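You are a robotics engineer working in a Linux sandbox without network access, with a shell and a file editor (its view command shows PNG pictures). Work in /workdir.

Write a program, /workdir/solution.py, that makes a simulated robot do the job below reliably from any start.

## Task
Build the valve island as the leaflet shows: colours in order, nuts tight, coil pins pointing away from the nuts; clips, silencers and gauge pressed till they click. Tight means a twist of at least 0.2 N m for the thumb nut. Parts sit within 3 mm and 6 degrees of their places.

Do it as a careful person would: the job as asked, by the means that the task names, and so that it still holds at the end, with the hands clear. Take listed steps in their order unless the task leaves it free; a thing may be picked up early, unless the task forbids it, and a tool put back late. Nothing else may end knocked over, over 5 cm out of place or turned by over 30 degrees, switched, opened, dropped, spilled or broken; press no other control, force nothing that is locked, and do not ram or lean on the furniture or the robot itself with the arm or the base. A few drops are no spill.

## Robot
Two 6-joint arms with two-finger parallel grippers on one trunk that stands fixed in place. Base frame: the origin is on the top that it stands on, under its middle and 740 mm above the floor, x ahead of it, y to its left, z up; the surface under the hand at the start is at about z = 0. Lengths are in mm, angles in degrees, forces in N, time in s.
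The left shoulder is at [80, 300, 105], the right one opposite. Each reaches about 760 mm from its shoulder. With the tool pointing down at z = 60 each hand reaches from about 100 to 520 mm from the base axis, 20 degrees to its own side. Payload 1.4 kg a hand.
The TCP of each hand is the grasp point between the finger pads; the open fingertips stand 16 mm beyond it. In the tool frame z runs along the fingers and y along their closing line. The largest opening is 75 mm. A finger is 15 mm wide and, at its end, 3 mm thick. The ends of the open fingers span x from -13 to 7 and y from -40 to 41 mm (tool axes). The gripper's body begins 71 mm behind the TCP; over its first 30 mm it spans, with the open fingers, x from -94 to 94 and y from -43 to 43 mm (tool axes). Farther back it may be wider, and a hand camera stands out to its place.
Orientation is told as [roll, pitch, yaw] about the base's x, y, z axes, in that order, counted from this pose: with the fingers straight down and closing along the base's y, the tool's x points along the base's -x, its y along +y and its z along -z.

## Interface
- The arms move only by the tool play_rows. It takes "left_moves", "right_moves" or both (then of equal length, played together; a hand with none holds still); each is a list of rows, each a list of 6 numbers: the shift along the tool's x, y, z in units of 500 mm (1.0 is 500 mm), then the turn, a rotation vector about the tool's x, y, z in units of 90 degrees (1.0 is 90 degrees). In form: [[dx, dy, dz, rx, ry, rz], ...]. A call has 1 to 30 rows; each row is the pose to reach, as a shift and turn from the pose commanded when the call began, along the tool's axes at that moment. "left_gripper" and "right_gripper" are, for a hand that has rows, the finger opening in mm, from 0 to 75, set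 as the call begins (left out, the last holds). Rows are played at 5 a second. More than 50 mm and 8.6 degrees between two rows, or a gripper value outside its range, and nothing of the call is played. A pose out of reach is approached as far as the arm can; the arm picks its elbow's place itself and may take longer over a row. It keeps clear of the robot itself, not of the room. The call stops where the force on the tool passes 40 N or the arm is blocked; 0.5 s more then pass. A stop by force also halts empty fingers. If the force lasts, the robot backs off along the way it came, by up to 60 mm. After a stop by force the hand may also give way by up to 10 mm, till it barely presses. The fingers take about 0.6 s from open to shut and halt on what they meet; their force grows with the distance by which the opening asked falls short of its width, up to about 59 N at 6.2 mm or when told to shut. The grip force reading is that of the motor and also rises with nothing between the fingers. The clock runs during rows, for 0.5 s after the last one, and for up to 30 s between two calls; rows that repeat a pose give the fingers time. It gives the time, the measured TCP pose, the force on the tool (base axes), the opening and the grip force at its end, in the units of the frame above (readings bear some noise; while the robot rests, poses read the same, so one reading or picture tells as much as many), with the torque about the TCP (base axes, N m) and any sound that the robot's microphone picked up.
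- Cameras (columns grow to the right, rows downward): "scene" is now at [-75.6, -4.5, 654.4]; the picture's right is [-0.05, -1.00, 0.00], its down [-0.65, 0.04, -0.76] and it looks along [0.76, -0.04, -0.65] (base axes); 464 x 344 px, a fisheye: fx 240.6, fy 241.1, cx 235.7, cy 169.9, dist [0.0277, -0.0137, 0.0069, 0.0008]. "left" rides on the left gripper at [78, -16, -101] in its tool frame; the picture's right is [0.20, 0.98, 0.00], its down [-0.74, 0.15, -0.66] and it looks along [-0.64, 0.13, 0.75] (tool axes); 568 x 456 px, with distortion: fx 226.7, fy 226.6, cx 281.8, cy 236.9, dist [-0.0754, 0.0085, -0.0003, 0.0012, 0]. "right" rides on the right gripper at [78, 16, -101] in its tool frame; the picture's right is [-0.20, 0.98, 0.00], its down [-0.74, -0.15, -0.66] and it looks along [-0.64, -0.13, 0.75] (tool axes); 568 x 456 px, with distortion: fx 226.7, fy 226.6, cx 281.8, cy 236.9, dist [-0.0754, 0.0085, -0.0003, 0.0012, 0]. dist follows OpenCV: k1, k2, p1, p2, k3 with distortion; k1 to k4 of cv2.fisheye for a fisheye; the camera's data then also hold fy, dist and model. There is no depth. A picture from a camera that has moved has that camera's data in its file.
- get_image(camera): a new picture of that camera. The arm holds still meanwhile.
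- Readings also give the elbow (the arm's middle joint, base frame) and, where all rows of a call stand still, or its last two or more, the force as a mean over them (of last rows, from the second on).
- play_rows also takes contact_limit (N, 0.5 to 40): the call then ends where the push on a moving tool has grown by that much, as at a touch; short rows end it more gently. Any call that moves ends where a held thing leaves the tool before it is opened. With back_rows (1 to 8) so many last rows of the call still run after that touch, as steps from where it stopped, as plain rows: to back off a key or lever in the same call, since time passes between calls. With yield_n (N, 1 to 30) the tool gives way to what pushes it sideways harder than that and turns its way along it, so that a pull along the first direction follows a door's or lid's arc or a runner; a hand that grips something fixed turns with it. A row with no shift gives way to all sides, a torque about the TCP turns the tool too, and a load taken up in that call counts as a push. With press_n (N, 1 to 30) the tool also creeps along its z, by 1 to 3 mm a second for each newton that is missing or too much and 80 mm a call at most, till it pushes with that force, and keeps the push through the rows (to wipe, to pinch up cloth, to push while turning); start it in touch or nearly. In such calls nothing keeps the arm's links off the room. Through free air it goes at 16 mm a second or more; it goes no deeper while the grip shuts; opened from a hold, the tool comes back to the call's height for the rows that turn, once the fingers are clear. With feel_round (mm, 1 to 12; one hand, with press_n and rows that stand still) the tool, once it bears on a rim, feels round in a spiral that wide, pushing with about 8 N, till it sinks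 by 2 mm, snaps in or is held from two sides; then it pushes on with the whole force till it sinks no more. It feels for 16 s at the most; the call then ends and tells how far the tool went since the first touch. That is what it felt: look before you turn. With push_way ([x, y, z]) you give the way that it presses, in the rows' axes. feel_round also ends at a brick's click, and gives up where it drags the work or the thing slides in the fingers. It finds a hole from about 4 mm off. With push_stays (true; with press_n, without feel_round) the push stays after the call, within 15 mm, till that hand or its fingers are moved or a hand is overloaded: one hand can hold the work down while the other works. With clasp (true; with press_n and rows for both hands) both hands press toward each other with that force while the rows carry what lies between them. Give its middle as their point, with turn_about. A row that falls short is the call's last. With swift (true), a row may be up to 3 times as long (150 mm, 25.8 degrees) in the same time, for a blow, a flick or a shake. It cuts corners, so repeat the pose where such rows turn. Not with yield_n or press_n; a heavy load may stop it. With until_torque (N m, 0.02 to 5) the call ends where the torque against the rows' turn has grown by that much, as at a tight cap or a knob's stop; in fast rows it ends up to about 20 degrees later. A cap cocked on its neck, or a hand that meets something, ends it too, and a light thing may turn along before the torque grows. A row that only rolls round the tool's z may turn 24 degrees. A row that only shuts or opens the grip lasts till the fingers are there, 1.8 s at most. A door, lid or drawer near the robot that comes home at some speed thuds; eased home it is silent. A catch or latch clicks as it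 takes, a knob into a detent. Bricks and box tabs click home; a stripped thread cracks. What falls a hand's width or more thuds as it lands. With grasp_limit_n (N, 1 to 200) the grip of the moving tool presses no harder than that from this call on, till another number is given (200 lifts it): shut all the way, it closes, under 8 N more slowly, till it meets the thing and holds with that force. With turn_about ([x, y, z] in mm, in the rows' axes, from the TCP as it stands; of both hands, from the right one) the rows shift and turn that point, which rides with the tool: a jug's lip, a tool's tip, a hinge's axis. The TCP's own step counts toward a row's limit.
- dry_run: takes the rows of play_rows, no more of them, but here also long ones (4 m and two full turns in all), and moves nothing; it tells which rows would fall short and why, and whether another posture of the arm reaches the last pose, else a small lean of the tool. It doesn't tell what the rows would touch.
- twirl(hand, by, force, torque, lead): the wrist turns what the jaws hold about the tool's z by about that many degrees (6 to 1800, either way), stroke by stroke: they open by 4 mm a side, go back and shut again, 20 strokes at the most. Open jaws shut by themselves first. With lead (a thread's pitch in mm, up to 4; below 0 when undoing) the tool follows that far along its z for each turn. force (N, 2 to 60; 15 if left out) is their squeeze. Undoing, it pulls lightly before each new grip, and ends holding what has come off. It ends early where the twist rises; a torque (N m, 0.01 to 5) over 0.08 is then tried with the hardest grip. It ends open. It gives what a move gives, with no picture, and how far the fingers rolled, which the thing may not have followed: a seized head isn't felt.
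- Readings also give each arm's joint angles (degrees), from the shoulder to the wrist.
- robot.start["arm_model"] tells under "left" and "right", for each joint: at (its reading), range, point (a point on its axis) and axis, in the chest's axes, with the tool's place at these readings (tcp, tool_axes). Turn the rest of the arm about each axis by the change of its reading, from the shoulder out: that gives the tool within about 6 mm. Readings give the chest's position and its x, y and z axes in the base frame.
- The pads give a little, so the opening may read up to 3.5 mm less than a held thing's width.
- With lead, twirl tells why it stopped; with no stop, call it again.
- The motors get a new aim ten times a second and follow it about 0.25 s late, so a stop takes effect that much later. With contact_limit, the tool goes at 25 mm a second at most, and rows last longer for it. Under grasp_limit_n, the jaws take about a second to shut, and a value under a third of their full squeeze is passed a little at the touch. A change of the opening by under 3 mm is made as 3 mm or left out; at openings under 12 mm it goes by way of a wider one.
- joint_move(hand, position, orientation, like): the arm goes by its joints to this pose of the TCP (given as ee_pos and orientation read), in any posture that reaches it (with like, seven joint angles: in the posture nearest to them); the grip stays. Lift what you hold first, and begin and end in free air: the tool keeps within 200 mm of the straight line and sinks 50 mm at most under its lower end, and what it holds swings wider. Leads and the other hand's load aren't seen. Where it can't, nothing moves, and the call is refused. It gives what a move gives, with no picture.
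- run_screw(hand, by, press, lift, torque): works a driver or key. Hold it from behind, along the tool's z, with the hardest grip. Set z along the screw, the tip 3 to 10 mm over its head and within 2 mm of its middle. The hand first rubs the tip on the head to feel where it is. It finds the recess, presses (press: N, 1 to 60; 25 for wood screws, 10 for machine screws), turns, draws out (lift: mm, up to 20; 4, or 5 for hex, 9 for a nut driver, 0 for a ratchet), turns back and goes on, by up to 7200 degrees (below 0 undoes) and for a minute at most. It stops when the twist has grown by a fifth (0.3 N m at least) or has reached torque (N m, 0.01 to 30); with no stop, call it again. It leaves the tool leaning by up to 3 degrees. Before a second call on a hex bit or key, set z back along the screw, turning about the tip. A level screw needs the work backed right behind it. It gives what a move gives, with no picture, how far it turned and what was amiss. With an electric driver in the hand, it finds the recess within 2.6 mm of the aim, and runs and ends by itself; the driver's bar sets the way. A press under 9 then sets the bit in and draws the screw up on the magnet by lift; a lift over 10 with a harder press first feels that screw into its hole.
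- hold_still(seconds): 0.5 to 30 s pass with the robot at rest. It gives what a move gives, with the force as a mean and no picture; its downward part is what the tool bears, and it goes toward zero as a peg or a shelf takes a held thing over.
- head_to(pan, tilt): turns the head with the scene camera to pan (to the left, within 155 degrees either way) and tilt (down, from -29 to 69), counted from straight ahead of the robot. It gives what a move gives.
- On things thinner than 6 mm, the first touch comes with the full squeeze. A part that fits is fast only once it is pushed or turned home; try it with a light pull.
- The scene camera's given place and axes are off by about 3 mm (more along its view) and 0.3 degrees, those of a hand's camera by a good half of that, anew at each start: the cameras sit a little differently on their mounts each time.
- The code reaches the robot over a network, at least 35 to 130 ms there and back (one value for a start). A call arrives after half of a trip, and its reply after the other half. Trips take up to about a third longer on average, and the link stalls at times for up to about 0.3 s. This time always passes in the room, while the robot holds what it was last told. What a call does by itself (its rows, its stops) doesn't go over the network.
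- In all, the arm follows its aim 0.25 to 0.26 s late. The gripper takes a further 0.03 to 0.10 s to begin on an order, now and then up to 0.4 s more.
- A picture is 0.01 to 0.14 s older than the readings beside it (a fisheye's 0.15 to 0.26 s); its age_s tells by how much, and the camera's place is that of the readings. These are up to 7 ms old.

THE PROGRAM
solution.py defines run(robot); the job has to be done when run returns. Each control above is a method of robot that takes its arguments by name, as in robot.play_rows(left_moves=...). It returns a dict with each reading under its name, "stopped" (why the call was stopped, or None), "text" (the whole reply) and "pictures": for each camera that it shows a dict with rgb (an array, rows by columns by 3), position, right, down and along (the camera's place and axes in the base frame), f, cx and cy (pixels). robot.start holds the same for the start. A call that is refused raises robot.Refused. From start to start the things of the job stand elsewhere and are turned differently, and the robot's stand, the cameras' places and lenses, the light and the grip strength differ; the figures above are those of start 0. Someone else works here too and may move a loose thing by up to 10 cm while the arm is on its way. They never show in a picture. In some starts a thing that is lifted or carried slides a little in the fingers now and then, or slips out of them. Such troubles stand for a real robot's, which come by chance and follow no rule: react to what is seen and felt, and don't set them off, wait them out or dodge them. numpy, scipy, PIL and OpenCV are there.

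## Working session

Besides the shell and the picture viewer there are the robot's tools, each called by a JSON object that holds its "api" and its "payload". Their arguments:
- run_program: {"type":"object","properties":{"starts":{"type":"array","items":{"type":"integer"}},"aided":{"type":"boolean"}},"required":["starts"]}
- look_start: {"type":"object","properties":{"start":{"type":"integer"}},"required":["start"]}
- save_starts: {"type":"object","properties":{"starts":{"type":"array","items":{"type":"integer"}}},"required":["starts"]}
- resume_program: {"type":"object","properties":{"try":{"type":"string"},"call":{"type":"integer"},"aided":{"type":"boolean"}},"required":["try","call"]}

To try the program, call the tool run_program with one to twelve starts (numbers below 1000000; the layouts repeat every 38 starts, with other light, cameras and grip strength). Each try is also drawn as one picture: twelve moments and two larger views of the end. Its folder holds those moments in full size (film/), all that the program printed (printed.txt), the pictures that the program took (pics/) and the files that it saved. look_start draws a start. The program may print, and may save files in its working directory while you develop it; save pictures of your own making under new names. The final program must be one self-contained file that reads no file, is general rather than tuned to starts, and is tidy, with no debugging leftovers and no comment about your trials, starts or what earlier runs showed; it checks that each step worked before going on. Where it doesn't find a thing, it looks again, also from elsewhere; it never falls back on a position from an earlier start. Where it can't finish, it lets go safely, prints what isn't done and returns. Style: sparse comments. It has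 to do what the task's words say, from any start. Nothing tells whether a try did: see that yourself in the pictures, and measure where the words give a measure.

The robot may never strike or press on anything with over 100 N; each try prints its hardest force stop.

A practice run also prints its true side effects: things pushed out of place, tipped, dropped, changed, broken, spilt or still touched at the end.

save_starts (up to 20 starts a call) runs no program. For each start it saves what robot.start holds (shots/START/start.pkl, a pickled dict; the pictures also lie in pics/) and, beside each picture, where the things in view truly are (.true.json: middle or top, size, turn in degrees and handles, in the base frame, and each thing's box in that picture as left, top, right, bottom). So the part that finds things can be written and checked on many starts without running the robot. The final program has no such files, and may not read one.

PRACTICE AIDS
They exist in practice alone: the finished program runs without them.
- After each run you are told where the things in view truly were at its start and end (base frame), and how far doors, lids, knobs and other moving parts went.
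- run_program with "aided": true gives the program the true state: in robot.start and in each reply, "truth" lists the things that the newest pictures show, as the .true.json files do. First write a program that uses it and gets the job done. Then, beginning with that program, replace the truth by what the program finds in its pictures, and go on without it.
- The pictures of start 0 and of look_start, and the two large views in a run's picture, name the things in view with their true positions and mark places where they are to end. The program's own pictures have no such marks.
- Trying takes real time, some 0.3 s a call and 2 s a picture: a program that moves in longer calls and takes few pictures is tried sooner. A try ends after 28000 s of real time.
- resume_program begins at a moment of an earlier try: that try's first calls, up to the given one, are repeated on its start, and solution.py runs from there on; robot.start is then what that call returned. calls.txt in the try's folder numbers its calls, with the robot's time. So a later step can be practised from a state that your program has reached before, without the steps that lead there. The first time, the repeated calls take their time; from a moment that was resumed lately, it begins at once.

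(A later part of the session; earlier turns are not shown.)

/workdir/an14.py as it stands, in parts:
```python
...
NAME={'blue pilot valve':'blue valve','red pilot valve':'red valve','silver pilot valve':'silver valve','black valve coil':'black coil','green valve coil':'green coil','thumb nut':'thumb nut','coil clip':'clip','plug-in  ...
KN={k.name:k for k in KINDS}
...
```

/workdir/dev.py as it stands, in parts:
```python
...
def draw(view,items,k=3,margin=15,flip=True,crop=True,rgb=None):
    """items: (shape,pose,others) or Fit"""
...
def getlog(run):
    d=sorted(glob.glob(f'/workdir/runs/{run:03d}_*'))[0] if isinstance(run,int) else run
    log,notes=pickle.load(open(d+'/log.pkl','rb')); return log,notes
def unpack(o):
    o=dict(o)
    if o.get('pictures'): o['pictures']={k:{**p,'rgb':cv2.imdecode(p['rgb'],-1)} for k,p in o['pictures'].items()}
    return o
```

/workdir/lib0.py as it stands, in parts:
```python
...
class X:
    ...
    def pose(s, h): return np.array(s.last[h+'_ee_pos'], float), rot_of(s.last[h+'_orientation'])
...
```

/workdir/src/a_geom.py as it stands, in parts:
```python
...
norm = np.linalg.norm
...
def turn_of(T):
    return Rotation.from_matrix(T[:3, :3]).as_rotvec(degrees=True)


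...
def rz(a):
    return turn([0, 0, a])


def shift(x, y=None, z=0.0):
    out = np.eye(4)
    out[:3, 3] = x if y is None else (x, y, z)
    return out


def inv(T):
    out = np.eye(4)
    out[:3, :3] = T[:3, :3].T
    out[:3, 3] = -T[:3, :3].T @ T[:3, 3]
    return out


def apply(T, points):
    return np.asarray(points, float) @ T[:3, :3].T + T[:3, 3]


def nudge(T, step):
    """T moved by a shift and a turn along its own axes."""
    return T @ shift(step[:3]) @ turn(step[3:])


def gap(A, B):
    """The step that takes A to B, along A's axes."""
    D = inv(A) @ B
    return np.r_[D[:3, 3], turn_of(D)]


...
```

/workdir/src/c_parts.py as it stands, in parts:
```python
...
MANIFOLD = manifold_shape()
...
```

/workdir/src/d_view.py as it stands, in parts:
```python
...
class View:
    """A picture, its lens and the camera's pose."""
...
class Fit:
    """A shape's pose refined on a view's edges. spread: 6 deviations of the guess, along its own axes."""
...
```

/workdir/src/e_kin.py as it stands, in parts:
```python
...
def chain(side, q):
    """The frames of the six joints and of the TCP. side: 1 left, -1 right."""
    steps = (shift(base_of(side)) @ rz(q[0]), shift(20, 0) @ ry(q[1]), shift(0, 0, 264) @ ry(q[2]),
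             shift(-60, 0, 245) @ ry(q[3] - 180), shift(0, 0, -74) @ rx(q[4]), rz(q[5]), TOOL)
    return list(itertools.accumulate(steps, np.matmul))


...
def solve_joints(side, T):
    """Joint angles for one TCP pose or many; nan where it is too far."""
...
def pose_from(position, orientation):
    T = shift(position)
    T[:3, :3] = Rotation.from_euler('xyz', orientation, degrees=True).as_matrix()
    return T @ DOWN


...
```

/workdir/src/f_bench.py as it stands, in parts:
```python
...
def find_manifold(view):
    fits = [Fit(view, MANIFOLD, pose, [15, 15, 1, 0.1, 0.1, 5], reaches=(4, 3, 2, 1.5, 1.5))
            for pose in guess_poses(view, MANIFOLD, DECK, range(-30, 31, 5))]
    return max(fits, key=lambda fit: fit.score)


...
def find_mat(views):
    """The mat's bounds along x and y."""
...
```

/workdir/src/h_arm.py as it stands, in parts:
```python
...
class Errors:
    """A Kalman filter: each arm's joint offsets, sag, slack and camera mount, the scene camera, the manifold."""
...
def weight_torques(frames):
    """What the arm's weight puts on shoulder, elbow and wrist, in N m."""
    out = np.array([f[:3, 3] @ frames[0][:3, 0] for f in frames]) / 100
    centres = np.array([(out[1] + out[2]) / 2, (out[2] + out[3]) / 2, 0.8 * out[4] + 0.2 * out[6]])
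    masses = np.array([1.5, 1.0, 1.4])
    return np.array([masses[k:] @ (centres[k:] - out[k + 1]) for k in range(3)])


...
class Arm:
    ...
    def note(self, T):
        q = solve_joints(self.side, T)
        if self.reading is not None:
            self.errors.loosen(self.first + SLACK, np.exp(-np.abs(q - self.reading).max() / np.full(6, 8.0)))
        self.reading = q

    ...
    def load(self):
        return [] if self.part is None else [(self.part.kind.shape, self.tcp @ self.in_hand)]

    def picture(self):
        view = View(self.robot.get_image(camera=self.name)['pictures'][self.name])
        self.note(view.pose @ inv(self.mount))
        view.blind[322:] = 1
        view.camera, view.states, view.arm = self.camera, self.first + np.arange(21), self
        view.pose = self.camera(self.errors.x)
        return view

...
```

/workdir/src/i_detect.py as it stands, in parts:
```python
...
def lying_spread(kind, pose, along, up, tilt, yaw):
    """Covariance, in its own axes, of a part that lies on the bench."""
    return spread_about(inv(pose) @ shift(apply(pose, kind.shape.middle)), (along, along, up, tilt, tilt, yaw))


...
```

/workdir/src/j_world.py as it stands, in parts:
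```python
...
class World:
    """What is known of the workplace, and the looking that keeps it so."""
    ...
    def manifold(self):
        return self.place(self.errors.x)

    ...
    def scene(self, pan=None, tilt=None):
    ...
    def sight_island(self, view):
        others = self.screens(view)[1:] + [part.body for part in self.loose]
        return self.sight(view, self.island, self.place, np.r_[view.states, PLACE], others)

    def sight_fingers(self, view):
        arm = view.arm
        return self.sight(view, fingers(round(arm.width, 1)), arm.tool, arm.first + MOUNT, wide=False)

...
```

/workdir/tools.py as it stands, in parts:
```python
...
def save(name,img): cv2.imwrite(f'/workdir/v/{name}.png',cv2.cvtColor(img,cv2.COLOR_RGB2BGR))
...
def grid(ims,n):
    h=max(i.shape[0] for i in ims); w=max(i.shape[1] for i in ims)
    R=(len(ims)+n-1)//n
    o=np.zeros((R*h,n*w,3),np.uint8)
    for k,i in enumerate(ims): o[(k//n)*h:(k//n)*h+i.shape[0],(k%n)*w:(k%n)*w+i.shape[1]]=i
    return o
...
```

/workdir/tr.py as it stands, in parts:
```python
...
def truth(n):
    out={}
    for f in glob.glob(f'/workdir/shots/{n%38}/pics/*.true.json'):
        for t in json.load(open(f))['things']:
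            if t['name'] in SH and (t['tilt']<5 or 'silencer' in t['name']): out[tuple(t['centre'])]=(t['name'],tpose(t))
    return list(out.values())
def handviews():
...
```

View /workdir/v/a.png

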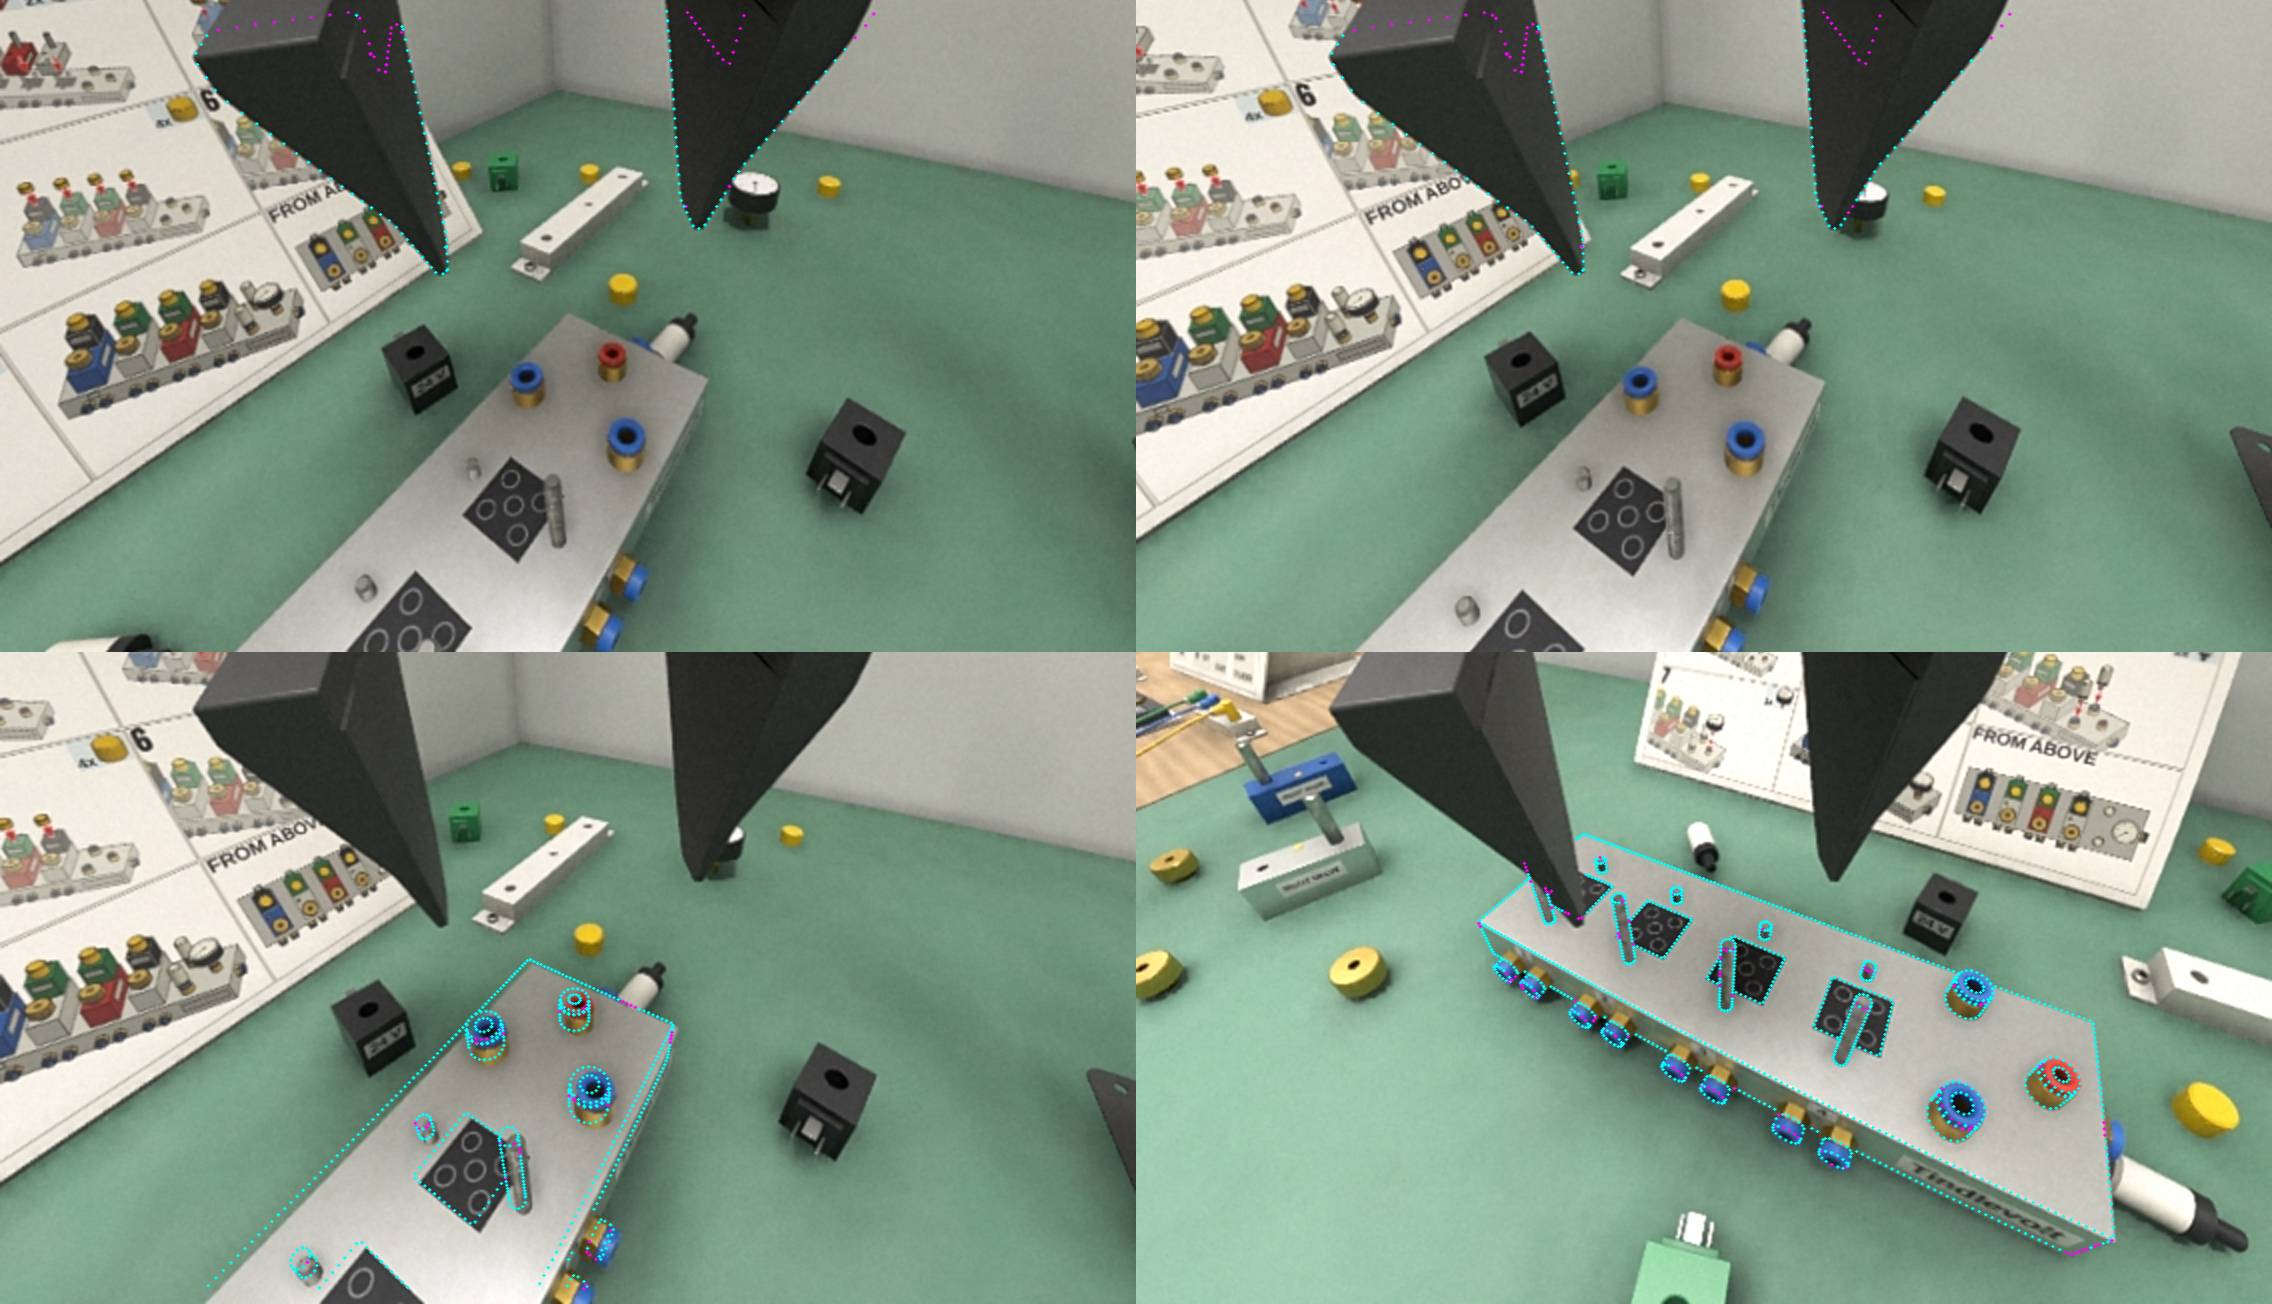

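```bash
cd /workdir && sed -i 's/arm.first + MOUNT, wide=False)/arm.first + MOUNT, least=0.45, wide=False,\n                          silhouette=True)/' src/j_world.py && cat > an16.py <<'E'
from an14 import *
class R0:
    def __init__(s,log): s.start=unpack(log[0][2]); s.next=None
    def get_image(s,camera): return s.next
_l=Errors.learn
def learn(s,H,b,st,a):
    global MH
    MH=np.sqrt(st@np.linalg.solve(b,st)); _l(s,H,b,st,a)
Errors.learn=learn
for d in sorted(glob.glob('runs/008_*'))[:4]:
    log,notes=getlog(d); r=R0(log); W=World(r); v=W.scene(); W.origin=find_manifold(v).pose; W.origin[2,3]=0; W.mat=find_mat([v])
    t=time.time(); W.sight_island(v); print(d,W.mat.ravel(),W.manifold[:3,3],v.score)
    for arm in W.arms: arm.note(chain(arm.side,np.array([0,-10,85,70,0,0.]))[6])
    for arm in W.arms:
        out=[]
        for i,x in enumerate([x for x in notes if x[1]=='cal' and x[2]==arm.name]):
            r.next=unpack(log[x[0]-1][2]); v=arm.picture()
            if i<3: ok=W.sight_fingers(v); out.append(f'[f{v.score:.2f} {MH:.1f}]')
            p0=inv(W.manifold)@arm.tcp; t=time.time(); ok=W.sight_island(v); g=gap(p0,inv(W.manifold)@arm.tcp)
            out.append(f'{norm(g[:3]):.1f}/{MH:.1f}'+('' if ok else '!'))
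        print(' '.join(out)); print('  ',W.errors.x[arm.first:arm.first+21][np.r_[OFFSET,SAG,MOUNT]],W.manifold[:2,3],turn_of(W.manifold)[2].round(2),np.sqrt(np.diag(W.errors.P))[PLACE])
        arm.note(chain(arm.side,np.array([0,-10,85,70,0,0.]))[6])
E
python an16.py; python - <<'E'
import json
for n in (1,21,3,7):
    print([ (t['name'],t['centre'],t['yaw']) for t in json.load(open(f'/workdir/shots/{n}/pics/000_scene.true.json'))['things'] if 'manif' in t['name']])
E
```

```text
runs/008_start1 [ -84.  729. -533.  655.] [347.09  61.94  -0.  ] 0.8291509864935269
[f0.69 0.6] 8.5/0.1 [f0.70 0.2] 0.8/1.7 [f0.70 0.2] 0.9/1.6 1.4/0.3 0.8/1.8 1.6/2.2 0.9/1.6 0.4/1.2 1.1/2.1 0.3/1.0 0.4/1.2 0.3/1.0 0.9/1.6 1.3/2.1 1.4/1.9 1.2/1.6 0.7/1.3 1.6/2.3 1.2/1.2 1.8/1.9 0.8/1.6 0.3/0.9 0.7/1.0 0.2/1.0
   [-0.41 -0.67 -0.01 -2.08  1.35  0.96 -0.01 -0.01  0.08 -0.36 -0.68  0.24  0.    0.08  0.06] [354.29  61.91] -0.15 [1.37 1.66 0.31]
[f0.70 1.0] 11.7/0.2 [f0.66 0.5] 0.8/1.9 [f0.65 0.3] 1.4/1.7 2.5/3.5 1.1/0.6 2.6/3.4 0.7/1.2 0.6/1.4 2.6/3.3 2.0/1.8 1.4/1.5 1.3/1.5 1.5/2.0 2.1/2.5 0.6/1.0 1.2/2.2 0.4/1.7 0.9/1.6 1.0/1.7 1.1/1.7 2.1/1.9 0.5/1.3 0.6/1.4 2.5/2.5
   [ 0.57  0.33 -0.94 -1.54 -1.59  0.89 -0.03 -0.02 -0.01  0.31  0.6   0.01  0.2  -0.07  0.07] [355.06  60.24] 0.06 [0.42 0.59 0.08]
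runs/008_start21 [ -78.  738. -731.  460.] [ 350.73 -136.26   -0.  ] 0.8369569190529635
[f0.65 1.4] 9.0/0.1 [f0.66 0.3] 2.4/4.9 [f0.65 0.2] 1.8/2.6 2.3/3.4 1.9/0.5 0.7/1.6 1.9/2.3 1.7/2.7 1.2/1.8 2.0/2.0 1.5/1.9 1.0/2.0 0.9/1.6 1.4/2.1 0.6/0.9 1.4/1.9 0.6/1.1 0.8/1.4 0.7/2.0 1.5/2.0 0.8/2.1 1.8/2.3 0.2/0.4 2.5/3.7
   [ 0.32 -0.16 -0.45 -1.41  0.   -1.94 -0.02  0.    0.21 -0.79 -0.06 -3.81 -0.2   0.18 -0.1 ] [ 355.62 -136.37] 0.08 [2.32 1.62 0.3 ]
[f0.69 1.4] 13.7/1.2 [f0.67 0.4] 2.6/4.5 [f0.68 0.4] 2.3/4.3 0.0/4.3! 3.9/5.5 0.0/5.5! 0.0/5.5! 0.0/5.5! 0.0/5.5! 0.0/5.5! 0.0/5.5! 0.0/5.5! 0.0/5.5! 0.0/5.5! 2.7/3.9 5.4/7.7 0.8/2.1 1.8/3.6 2.0/3.2 3.8/4.5 3.5/4.5 0.6/1.3 1.1/2.1 1.1/2.9
   [-3.83  0.07  0.65  5.28  1.67 -0.43 -0.09  0.04  0.29 -0.45  1.35  1.15 -0.23  0.2  -0.05] [ 330.09 -151.32] -3.28 [0.65 0.62 0.1 ]
runs/008_start3 [ -84.  732. -638.  559.] [346.94 -38.28  -0.  ] 0.829386049310678
[f0.68 1.2] 4.4/0.1 [f0.66 0.2] 2.4/5.2 [f0.70 0.1] 1.7/3.1 6.0/0.6 2.5/3.5 2.4/2.6 1.6/2.2 1.4/2.2 0.5/0.4 1.1/1.8 1.1/1.7 0.6/1.3 0.6/1.5 3.6/3.8 1.2/1.9 1.4/1.9 0.6/1.3 0.8/1.6 2.5/3.7 1.8/2.7 1.5/3.2 0.6/1.5 1.1/1.8 2.2/3.0
   [ 0.93 -0.23 -0.05  0.48 -2.67 -2.73 -0.02  0.01  0.13 -0.42  1.39  0.43 -0.12  0.29  0.04] [345.05 -39.98] 0.01 [1.87 1.63 0.31]
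[f0.67 2.2] 6.7/0.2 [f0.66 0.7] 3.3/10.3 [f0.65 0.3] 1.9/3.9 2.6/3.8 1.3/1.4 1.5/2.1 0.4/1.1 0.9/1.7 2.3/2.4 0.9/3.2 0.4/2.1 0.2/2.0 1.1/2.4 1.3/2.2 2.4/2.4 1.4/2.2 1.5/3.9 1.0/1.7 0.5/2.1 2.2/2.0 1.0/1.6 0.5/1.1 0.7/1.6 1.3/2.7
   [ 0.57 -0.92  0.15 -0.28 -1.3  -2.23 -0.02 -0.02  0.28  0.36  1.91 -5.17  0.   -0.07 -0.12] [346.14 -39.75] 0.17 [0.45 0.64 0.08]
runs/008_start7 [ -90.  726. -638.  556.] [339.44 -42.48  -0.  ] 0.8325699711384469
[f0.66 1.0] 9.5/0.1 [f0.66 0.4] 0.8/1.7 [f0.66 0.2] 1.4/2.2 1.9/0.4 1.9/2.3 0.9/1.8 0.3/1.4 1.2/1.6 1.5/1.3 0.7/0.4 0.7/1.1 1.7/2.4 1.4/2.2 1.2/1.8 3.3/3.1 1.4/2.3 0.3/0.7 1.4/2.0 1.2/1.6 1.4/2.3 1.7/2.0 1.1/1.7 1.3/1.8 1.3/1.9
   [-0.58 -0.36 -0.33  0.27  1.42  0.5  -0.01  0.    0.05 -0.56 -0.75  0.37 -0.02  0.3   0.09] [344.73 -39.19] -0.33 [1.86 1.62 0.3 ]
[f0.67 1.2] 8.7/0.2 [f0.67 0.4] 2.4/3.5 [f0.68 0.2] 0.6/2.0 1.2/2.6 0.6/0.7 0.8/1.8 0.3/0.6 0.3/1.7 0.7/1.6 0.4/1.3 1.4/1.4 1.7/2.6 1.1/1.8 0.7/1.3 0.6/1.6 1.4/1.8 0.4/1.2 1.1/1.7 0.8/1.3 0.6/0.5 0.4/0.6 0.6/0.9 0.4/1.4 0.7/1.5
   [ 0.57 -0.6  -0.33 -0.76 -1.25 -2.1  -0.02  0.01  0.24  0.47 -0.64 -0.79  0.25 -0.31  0.11] [347.99 -38.87] 0.19 [0.47 0.62 0.09]
[]
[]
[]
[]
```

```bash
cd /workdir && cat > an17.py <<'E'
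from an14 import *
class R0:
    def __init__(s,log): s.start=unpack(log[0][2]); s.next=None
    def get_image(s,camera): return s.next
log,notes=getlog('runs/008_start21'); r=R0(log); W=World(r); v=W.scene(); W.origin=find_manifold(v).pose; W.origin[2,3]=0; W.mat=find_mat([v]); W.sight_island(v)
for arm in W.arms: arm.note(chain(arm.side,np.array([0,-10,85,70,0,0.]))[6])
arm=W.arms[1]; ims=[]
for i,x in enumerate([x for x in notes if x[1]=='cal' and x[2]==arm.name][:12]):
    r.next=unpack(log[x[0]-1][2]); v=arm.picture()
    if i<1: W.sight_fingers(v)
    ok=W.sight_island(v); print(ok,round(v.score,2),arm.reading.round(),W.errors.x[21:27],W.errors.x[PLACE],(inv(W.manifold)@v.pose)[:3,3])
data=pickle.load(open('/workdir/cal.pkl','rb'))
for r in [r for r in data['runs/008_start21'] if r['h']=='right'][:12]: print(round(r['score'],2),r['camM'][:3,3])
print([log[0][2][k] for k in log[0][2] if 'right' in k]); print(arm.mount[:3,3],W.arms[0].mount[:3,3])
E
python an17.py
```

```text
True 0.9 [ 25.  -3.  96.  75. -22. -67.] [-1.32  1.35 -1.08  4.42  2.07  1.81] [-19.08   1.23  -0.19] [-80.23  12.43 234.38]
True 0.9 [ 26.  -2.  96.  77. -24. -71.] [-1.33  1.28 -1.05  4.5   1.86  1.33] [-19.53   1.37  -0.2 ] [-76.11  16.5  224.69]
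True 0.9 [ 23.  -3.  98.  75. -23. -69.] [-1.29  1.   -0.62  4.5   1.88  1.23] [-21.09   0.15  -0.23] [-76.95   6.81 223.97]
True 0.88 [40.  1. 99. 63. -3.  2.] [-0.64  0.58 -0.25  5.23  1.54 -0.39] [-25.22   2.42  -0.65] [-127.01  -40.41  221.69]
True 0.89 [ 25. -10. 114.  52. -15. -44.] [-0.47 -0.11  0.51  5.23  1.54 -0.67] [-29.02   0.6   -0.81] [-110.66   -8.96  184.26]
True 0.88 [53.  9. 84. 77. -1. 23.] [-0.35 -0.29  0.69  5.31  1.42 -0.96] [-30.08   0.8   -0.87] [-117.21  -25.84  263.41]
True 0.87 [55. 11. 82. 79. -1. 23.] [-0.44 -0.21  0.6   5.28  1.46 -0.85] [-29.67   0.58  -0.84] [-119.97  -16.81  265.49]
True 0.88 [52. 10. 83. 78.  1. 25.] [-0.38 -0.17  0.56  5.33  1.44 -0.95] [-29.53   0.88  -0.87] [-110.07  -27.09  260.51]
True 0.89 [ 35.   7.  99.  59.   8. -69.] [-0.42 -0.15  0.5   5.33  1.41 -0.87] [-29.34   0.79  -0.85] [-90.96 105.29 230.61]
True 0.9 [47.  9. 85. 64. -7.  8.] [-0.39 -0.14  0.54  5.33  1.4  -0.98] [-29.55   0.94  -0.86] [-100.79   -1.28  239.36]
True 0.87 [ 30. -10. 111.  61.  21.  32.] [-0.46 -0.23  0.65  5.35  1.46 -0.91] [-29.82   0.34  -0.85] [-123.6  -111.88  198.56]
True 0.86 [ 31. -10. 111.  61.  21.  32.] [-0.48 -0.26  0.62  5.33  1.49 -0.88] [-29.73   0.53  -0.83] [-123.52 -109.17  198.34]
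0.9 [-80.19  12.48 234.37]
0.9 [-76.17  17.2  224.24]
0.9 [-77.01   7.47 223.19]
0.89 [-126.93  -40.14  222.12]
0.89 [-110.69   -9.    184.03]
0.88 [-117.77  -25.38  263.25]
0.87 [-119.38  -16.53  265.77]
0.88 [-110.22  -26.82  260.46]
0.72 [-90.96 159.87 229.8 ]
0.9 [-101.07   -1.57  239.27]
0.87 [-123.76 -111.71  198.35]
0.87 [-123.83 -109.87  197.94]
[[398.6, -292.6, 133.7], [1.0, -1.4, -0.4], [1.3, -0.5, 0.6], [0.04, 0.01, 0.0], 74.9, 0.0, [0.6, 23.6, 0.0, 73.7, 81.2, 89.1, 1.0], [186.2, -298.9, 347.0]]
[  78.16   16.3  -100.57] [  77.19  -16.27 -101.5 ]
```

```bash
cd /workdir && cat >> an17.py <<'E'
ims=[]
for v in handviews():
    if v.n==21 and v.h=='right' and len(ims)<1 or v.n==21 and v.h=='left' and len(ims)<1 and 0:
        pass
vs=[v for v in handviews() if v.n==21]
for v in ([v for v in vs if v.h=='left'][0],[v for v in vs if v.h=='right'][3]):
    print(v.M[:3,3]); ims.append(draw(v,[(SH[a],P) for a,P in truth(21)],2,crop=False)[260:])
save('a',grid(ims,2))
E
python an17.py | tail -2; cat runs/008_start21/printed.txt | tail -20 | cut -c1-400
```

```text
[ 351.35 -135.63    0.  ]
[ 351.35 -135.63    0.  ]
calls 172 real 235 cpu 5
```

View /workdir/v/a.png

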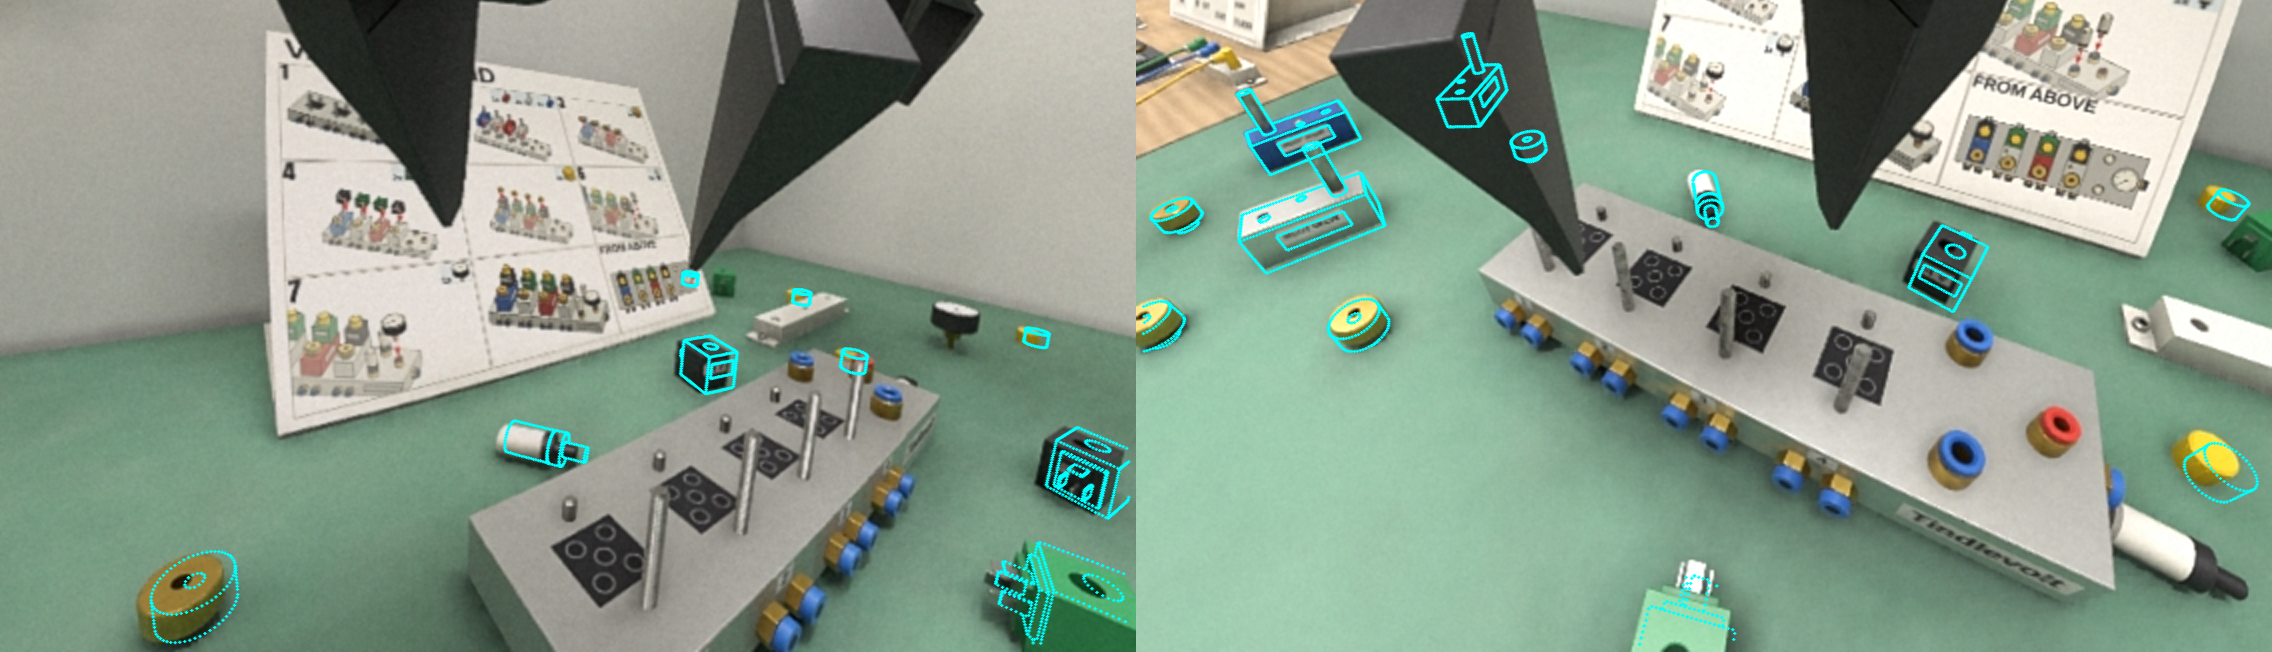

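```bash
cd /workdir && cat > an18.py <<'E'
from an14 import *
data=pickle.load(open('/workdir/cal.pkl','rb')); MM={1:(355,60.5),21:(355.5,-136.4),3:(346,-39.7),7:(348,-39)}
for d,rows in data.items():
    log,notes=getlog('/workdir/'+d); n=int(d.split('start')[1]); cal=[x for x in notes if x[1]=='cal']
    for h,side in (('left',1),('right',-1)):
        out=[]
        for r,x in zip(rows,cal):
            if r['h']!=h or r['score']<.8: continue
            v=View(unpack(log[x[0]-1][2])['pictures'][h]); true=shift(*MM[n])@r['camM']
            q=solve_joints(side,v.pose@inv(r['mount'])); qt=solve_joints(side,true@inv(r['mount']))
            out.append(np.r_[q,true[:3,3]-v.pose[:3,3],turn_of(true@inv(v.pose)),qt-q])
        out=np.array(out); print(n,h,out[:,6:].mean(0),out[:,12:].std(0))
        if n==21 and h=='right': print(out[::2].round(1))
E
python an18.py; grep -n "M=" an13.py | head
```

```text
1 left [ 2.07 -6.12 -2.92 -0.57 -1.97  1.06 -0.63 -0.04  0.37 -2.11  1.59  1.35] [0.2  0.33 0.3  0.21 0.21 0.2 ]
1 right [ 3.45  5.44 -2.05 -0.01 -1.97  0.57  0.56  0.77 -0.8  -1.16 -1.53  0.71] [0.32 0.36 0.41 0.29 0.29 0.22]
21 left [ 3.36  2.55 -1.23 -0.3  -1.35 -1.22  0.17 -0.8   1.24 -1.49  0.13 -1.71] [0.25 0.46 0.82 0.5  0.19 0.29]
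21 right [20.62 -7.97  1.44 -2.59  6.1  -0.62 -3.97  6.78 -6.46  6.41  1.96  3.08] [1.65 2.9  5.22 2.72 0.58 1.61]
[[ 24.7  -3.1  95.8  75.  -21.6 -66.1  15.6 -10.5  -0.4  -1.    6.6   0.4  -3.8   6.2  -5.3   4.1   2.3   4.1]
 [ 23.2  -3.3  97.9  75.5 -22.9 -69.1  16.1  -8.6  -1.9  -0.9   6.5  -0.5  -3.5   6.3  -5.1   4.1   1.9   3. ]
 [ 25.1 -10.1 113.8  52.1 -14.7 -43.7  16.2  -8.9  -1.7  -1.    6.6   0.2  -3.8   6.8  -4.6   3.6   3.    3.1]
 [ 55.   10.7  82.1  79.3  -1.1  22.7  24.4 -12.8   7.   -4.6   5.1  -0.9  -5.3   5.1  -5.3   6.9   1.6   4.2]
 [ 47.3   8.6  84.9  64.   -6.4   8.1  20.4 -14.3   3.4  -3.8   5.8  -0.6  -4.7   5.4  -5.4   6.5   2.7   3.4]
 [ 30.4 -10.  111.4  60.9  21.3  32.3  15.7 -10.4   3.   -1.8   6.7  -0.7  -4.5   6.9  -5.2   6.4   2.5   3.6]
 [ 21.1  -0.4 103.2  78.5 -12.5 -35.1  22.4  -5.2   6.7  -0.9   6.2  -1.   -3.2   7.2  -6.4   4.7   1.1   2.3]
 [ 31.7   7.9  85.1  78.1   8.  -45.2  25.4  -9.2   5.3  -2.2   6.3  -1.   -4.    7.   -7.5   7.4   1.5   3. ]
 [ 28.2  -0.7  93.9  60.6 -13.7 -37.2  16.4  -9.6  -1.1  -1.3   6.6  -0.   -3.6   6.3  -5.3   4.9   3.    2.6]
 [ 57.9   6.3  82.1  75.6  -4.4 -65.3  28.3 -14.7  -3.7  -5.5   4.8  -1.   -5.9   4.5  -3.7   6.2   1.8   4.7]
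 [ 56.6   4.8  83.9  73.7  -2.6 -63.1  26.7 -13.6  -3.3  -5.4   5.   -0.5  -5.6   4.7  -3.9   6.4   2.    4.7]]
3 left [ 2.06  5.84 -0.9  -0.15  1.78 -2.1   1.05  0.21  0.2   0.74 -2.48 -2.66] [0.32 0.25 0.35 0.3  0.23 0.4 ]
3 right [-8.31  0.37  3.58 -0.15 -0.38 -2.05  0.79 -1.16  0.25  0.99 -1.49 -2.64] [0.52 0.46 0.51 0.29 0.27 0.51]
7 left [-0.3  -1.1  -2.33  1.51 -0.48  0.77 -0.35  0.47 -0.04  0.3   1.66  0.75] [0.21 0.17 0.22 0.28 0.24 0.22]
7 right [-2.02  5.02 -1.01  0.27 -0.6  -2.23  0.6  -0.2   0.24 -0.32 -1.23 -2.69] [0.26 0.38 0.52 0.35 0.32 0.13]
```

```bash
cd /workdir && cat > an19.py <<'E'
from an14 import *
from scipy.optimize import least_squares
data=pickle.load(open('/workdir/cal.pkl','rb'))
vs=list(handviews()); MM={}
for n in (1,21,3,7):   # manifold's true place from the true places of the parts
    A=[];B=[]
    for v in [v for v in vs if v.n==n][::4]:
        for a,P in truth(n):
            k=KN[NAME[a]]
            if 'valve' in k.name or 'nut' in k.name or 'clip' in k.name:
                if norm(P[:3,3]-v.pose[:3,3])>380: continue
                f=Fit(v,k.shape,P,lying_spread(k,P,8,.1,.1,3),v.hand+[(MANIFOLD,v.M)],(8,6,4,3,2))
                if f.score>.7 and f.count>60: A.append((inv(v.M)@f.pose)[:3,3]); B.append(P[:3,3])
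    A,B=np.array(A),np.array(B); s=least_squares(lambda p:(apply(shift(p[0],p[1])@rz(p[2]),A)-B)[:,:2].ravel(),[340,0,0],loss='soft_l1'); MM[n]=shift(*s.x[:2])@rz(s.x[2]); print(n,len(A),s.x,np.median(np.abs(s.fun)))
for d,rows in data.items():
    log,notes=getlog('/workdir/'+d); n=int(d.split('start')[1]); cal=[x for x in notes if x[1]=='cal']
    for h,side in (('left',1),('right',-1)):
        D=[]
        for r,x in zip(rows,cal):
            if r['h']!=h or r['score']<.8: continue
            v=View(unpack(log[x[0]-1][2])['pictures'][h]); D.append((solve_joints(side,v.pose@inv(r['mount'])),MM[n]@r['camM'],r['mount']))
        def res(p):
            o=[p[:6]/[1,1,1.5,3,3,3],p[6:9]/20,p[9:15]/[1.3,1.3,3,.2,.2,.2]]
            for q,true,m in D:
                sag=np.r_[0,np.array((.06,.13,.15))*weight_torques(chain(side,q)),0,0]
                o.append(gap(nudge(shift(p[6:9])@chain(side,q+p[:6]+sag)[6]@m,p[9:15]),true)/[.8,.8,.8,.2,.2,.2])
            return np.concatenate(o)
        s=least_squares(res,np.zeros(15),loss='soft_l1'); p=s.x; sd=np.sqrt(np.diag(np.linalg.inv(s.jac.T@s.jac)))
        q0=solve_joints(side,pose_from(log[0][2][h+'_ee_pos'],log[0][2][h+'_orientation']))
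        f=lambda q:chain(side,q)[6][:3,3]-chain(side,q+p[:6]+np.r_[0,np.array((.06,.13,.15))*weight_torques(chain(side,q)),0,0])[6][:3,3]
        print(n,h,'off',p[:6],'base',p[6:9].round(1),sd[6:9].round(1),'undo',f(q0).round(1),'q0',q0[0].round(),'rms',np.sqrt(np.mean(s.fun[15:]**2)).round(2))
E
python an19.py
```

```text
1 10 [347.95  60.32   0.09] 0.30891395041178527
21 19 [ 348.09 -139.97    0.06] 0.32954362966464146
3 27 [348.12 -39.89   0.03] 0.3518922739683745
7 29 [347.97 -39.82   0.19] 0.29444979663762183
1 left off [-0.21 -0.73 -0.27 -1.81  1.41  1.01] base [-7.2 -2.8 -1.5] [0.7 0.7 2. ] undo [-6.4 -2.   1.2] q0 -0.0 rms 0.79
1 right off [ 0.2  -0.52 -0.52 -1.38 -1.45  1.09] base [-7.9  3.2 -0.1] [1.2 0.8 2.9] undo [-5.6  3.8  1.2] q0 1.0 rms 0.92
21 left off [ 0.21 -0.63 -0.47 -1.15  0.02 -1.64] base [-6.2 -2.8 -1.3] [1.  1.  2.2] undo [-4.4 -2.5  0.6] q0 -1.0 rms 1.03
21 right off [-0.16 -0.42  0.41  5.91  1.42 -0.74] base [28.2 -5.2 -2.2] [0.9 0.7 2.7] undo [28.2 -3.5 -1.7] q0 1.0 rms 5.77
3 left off [ 0.95 -0.22  0.34 -0.   -2.64 -2.53] base [1.6 1.5 1.6] [1.  1.  2.2] undo [3.6 0.1 4.7] q0 -1.0 rms 1.17
3 right off [ 0.46 -1.03 -0.5   0.32 -1.27 -2.24] base [ 1.3 -0.3 -2.9] [1.  0.9 2.4] undo [ 1.8 -0.7 -2.8] q0 1.0 rms 1.28
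7 left off [-0.02 -0.48 -0.74  0.77  1.43  0.61] base [-0.3 -3.5 -3.7] [1.  1.1 2.3] undo [ 2.6 -3.6 -1. ] q0 -1.0 rms 0.83
7 right off [ 0.26 -1.05  0.45 -1.04 -1.12 -2.15] base [-0.   1.2  1.1] [0.8 0.7 2.5] undo [-0.2  0.   1.6] q0 1.0 rms 0.9
```

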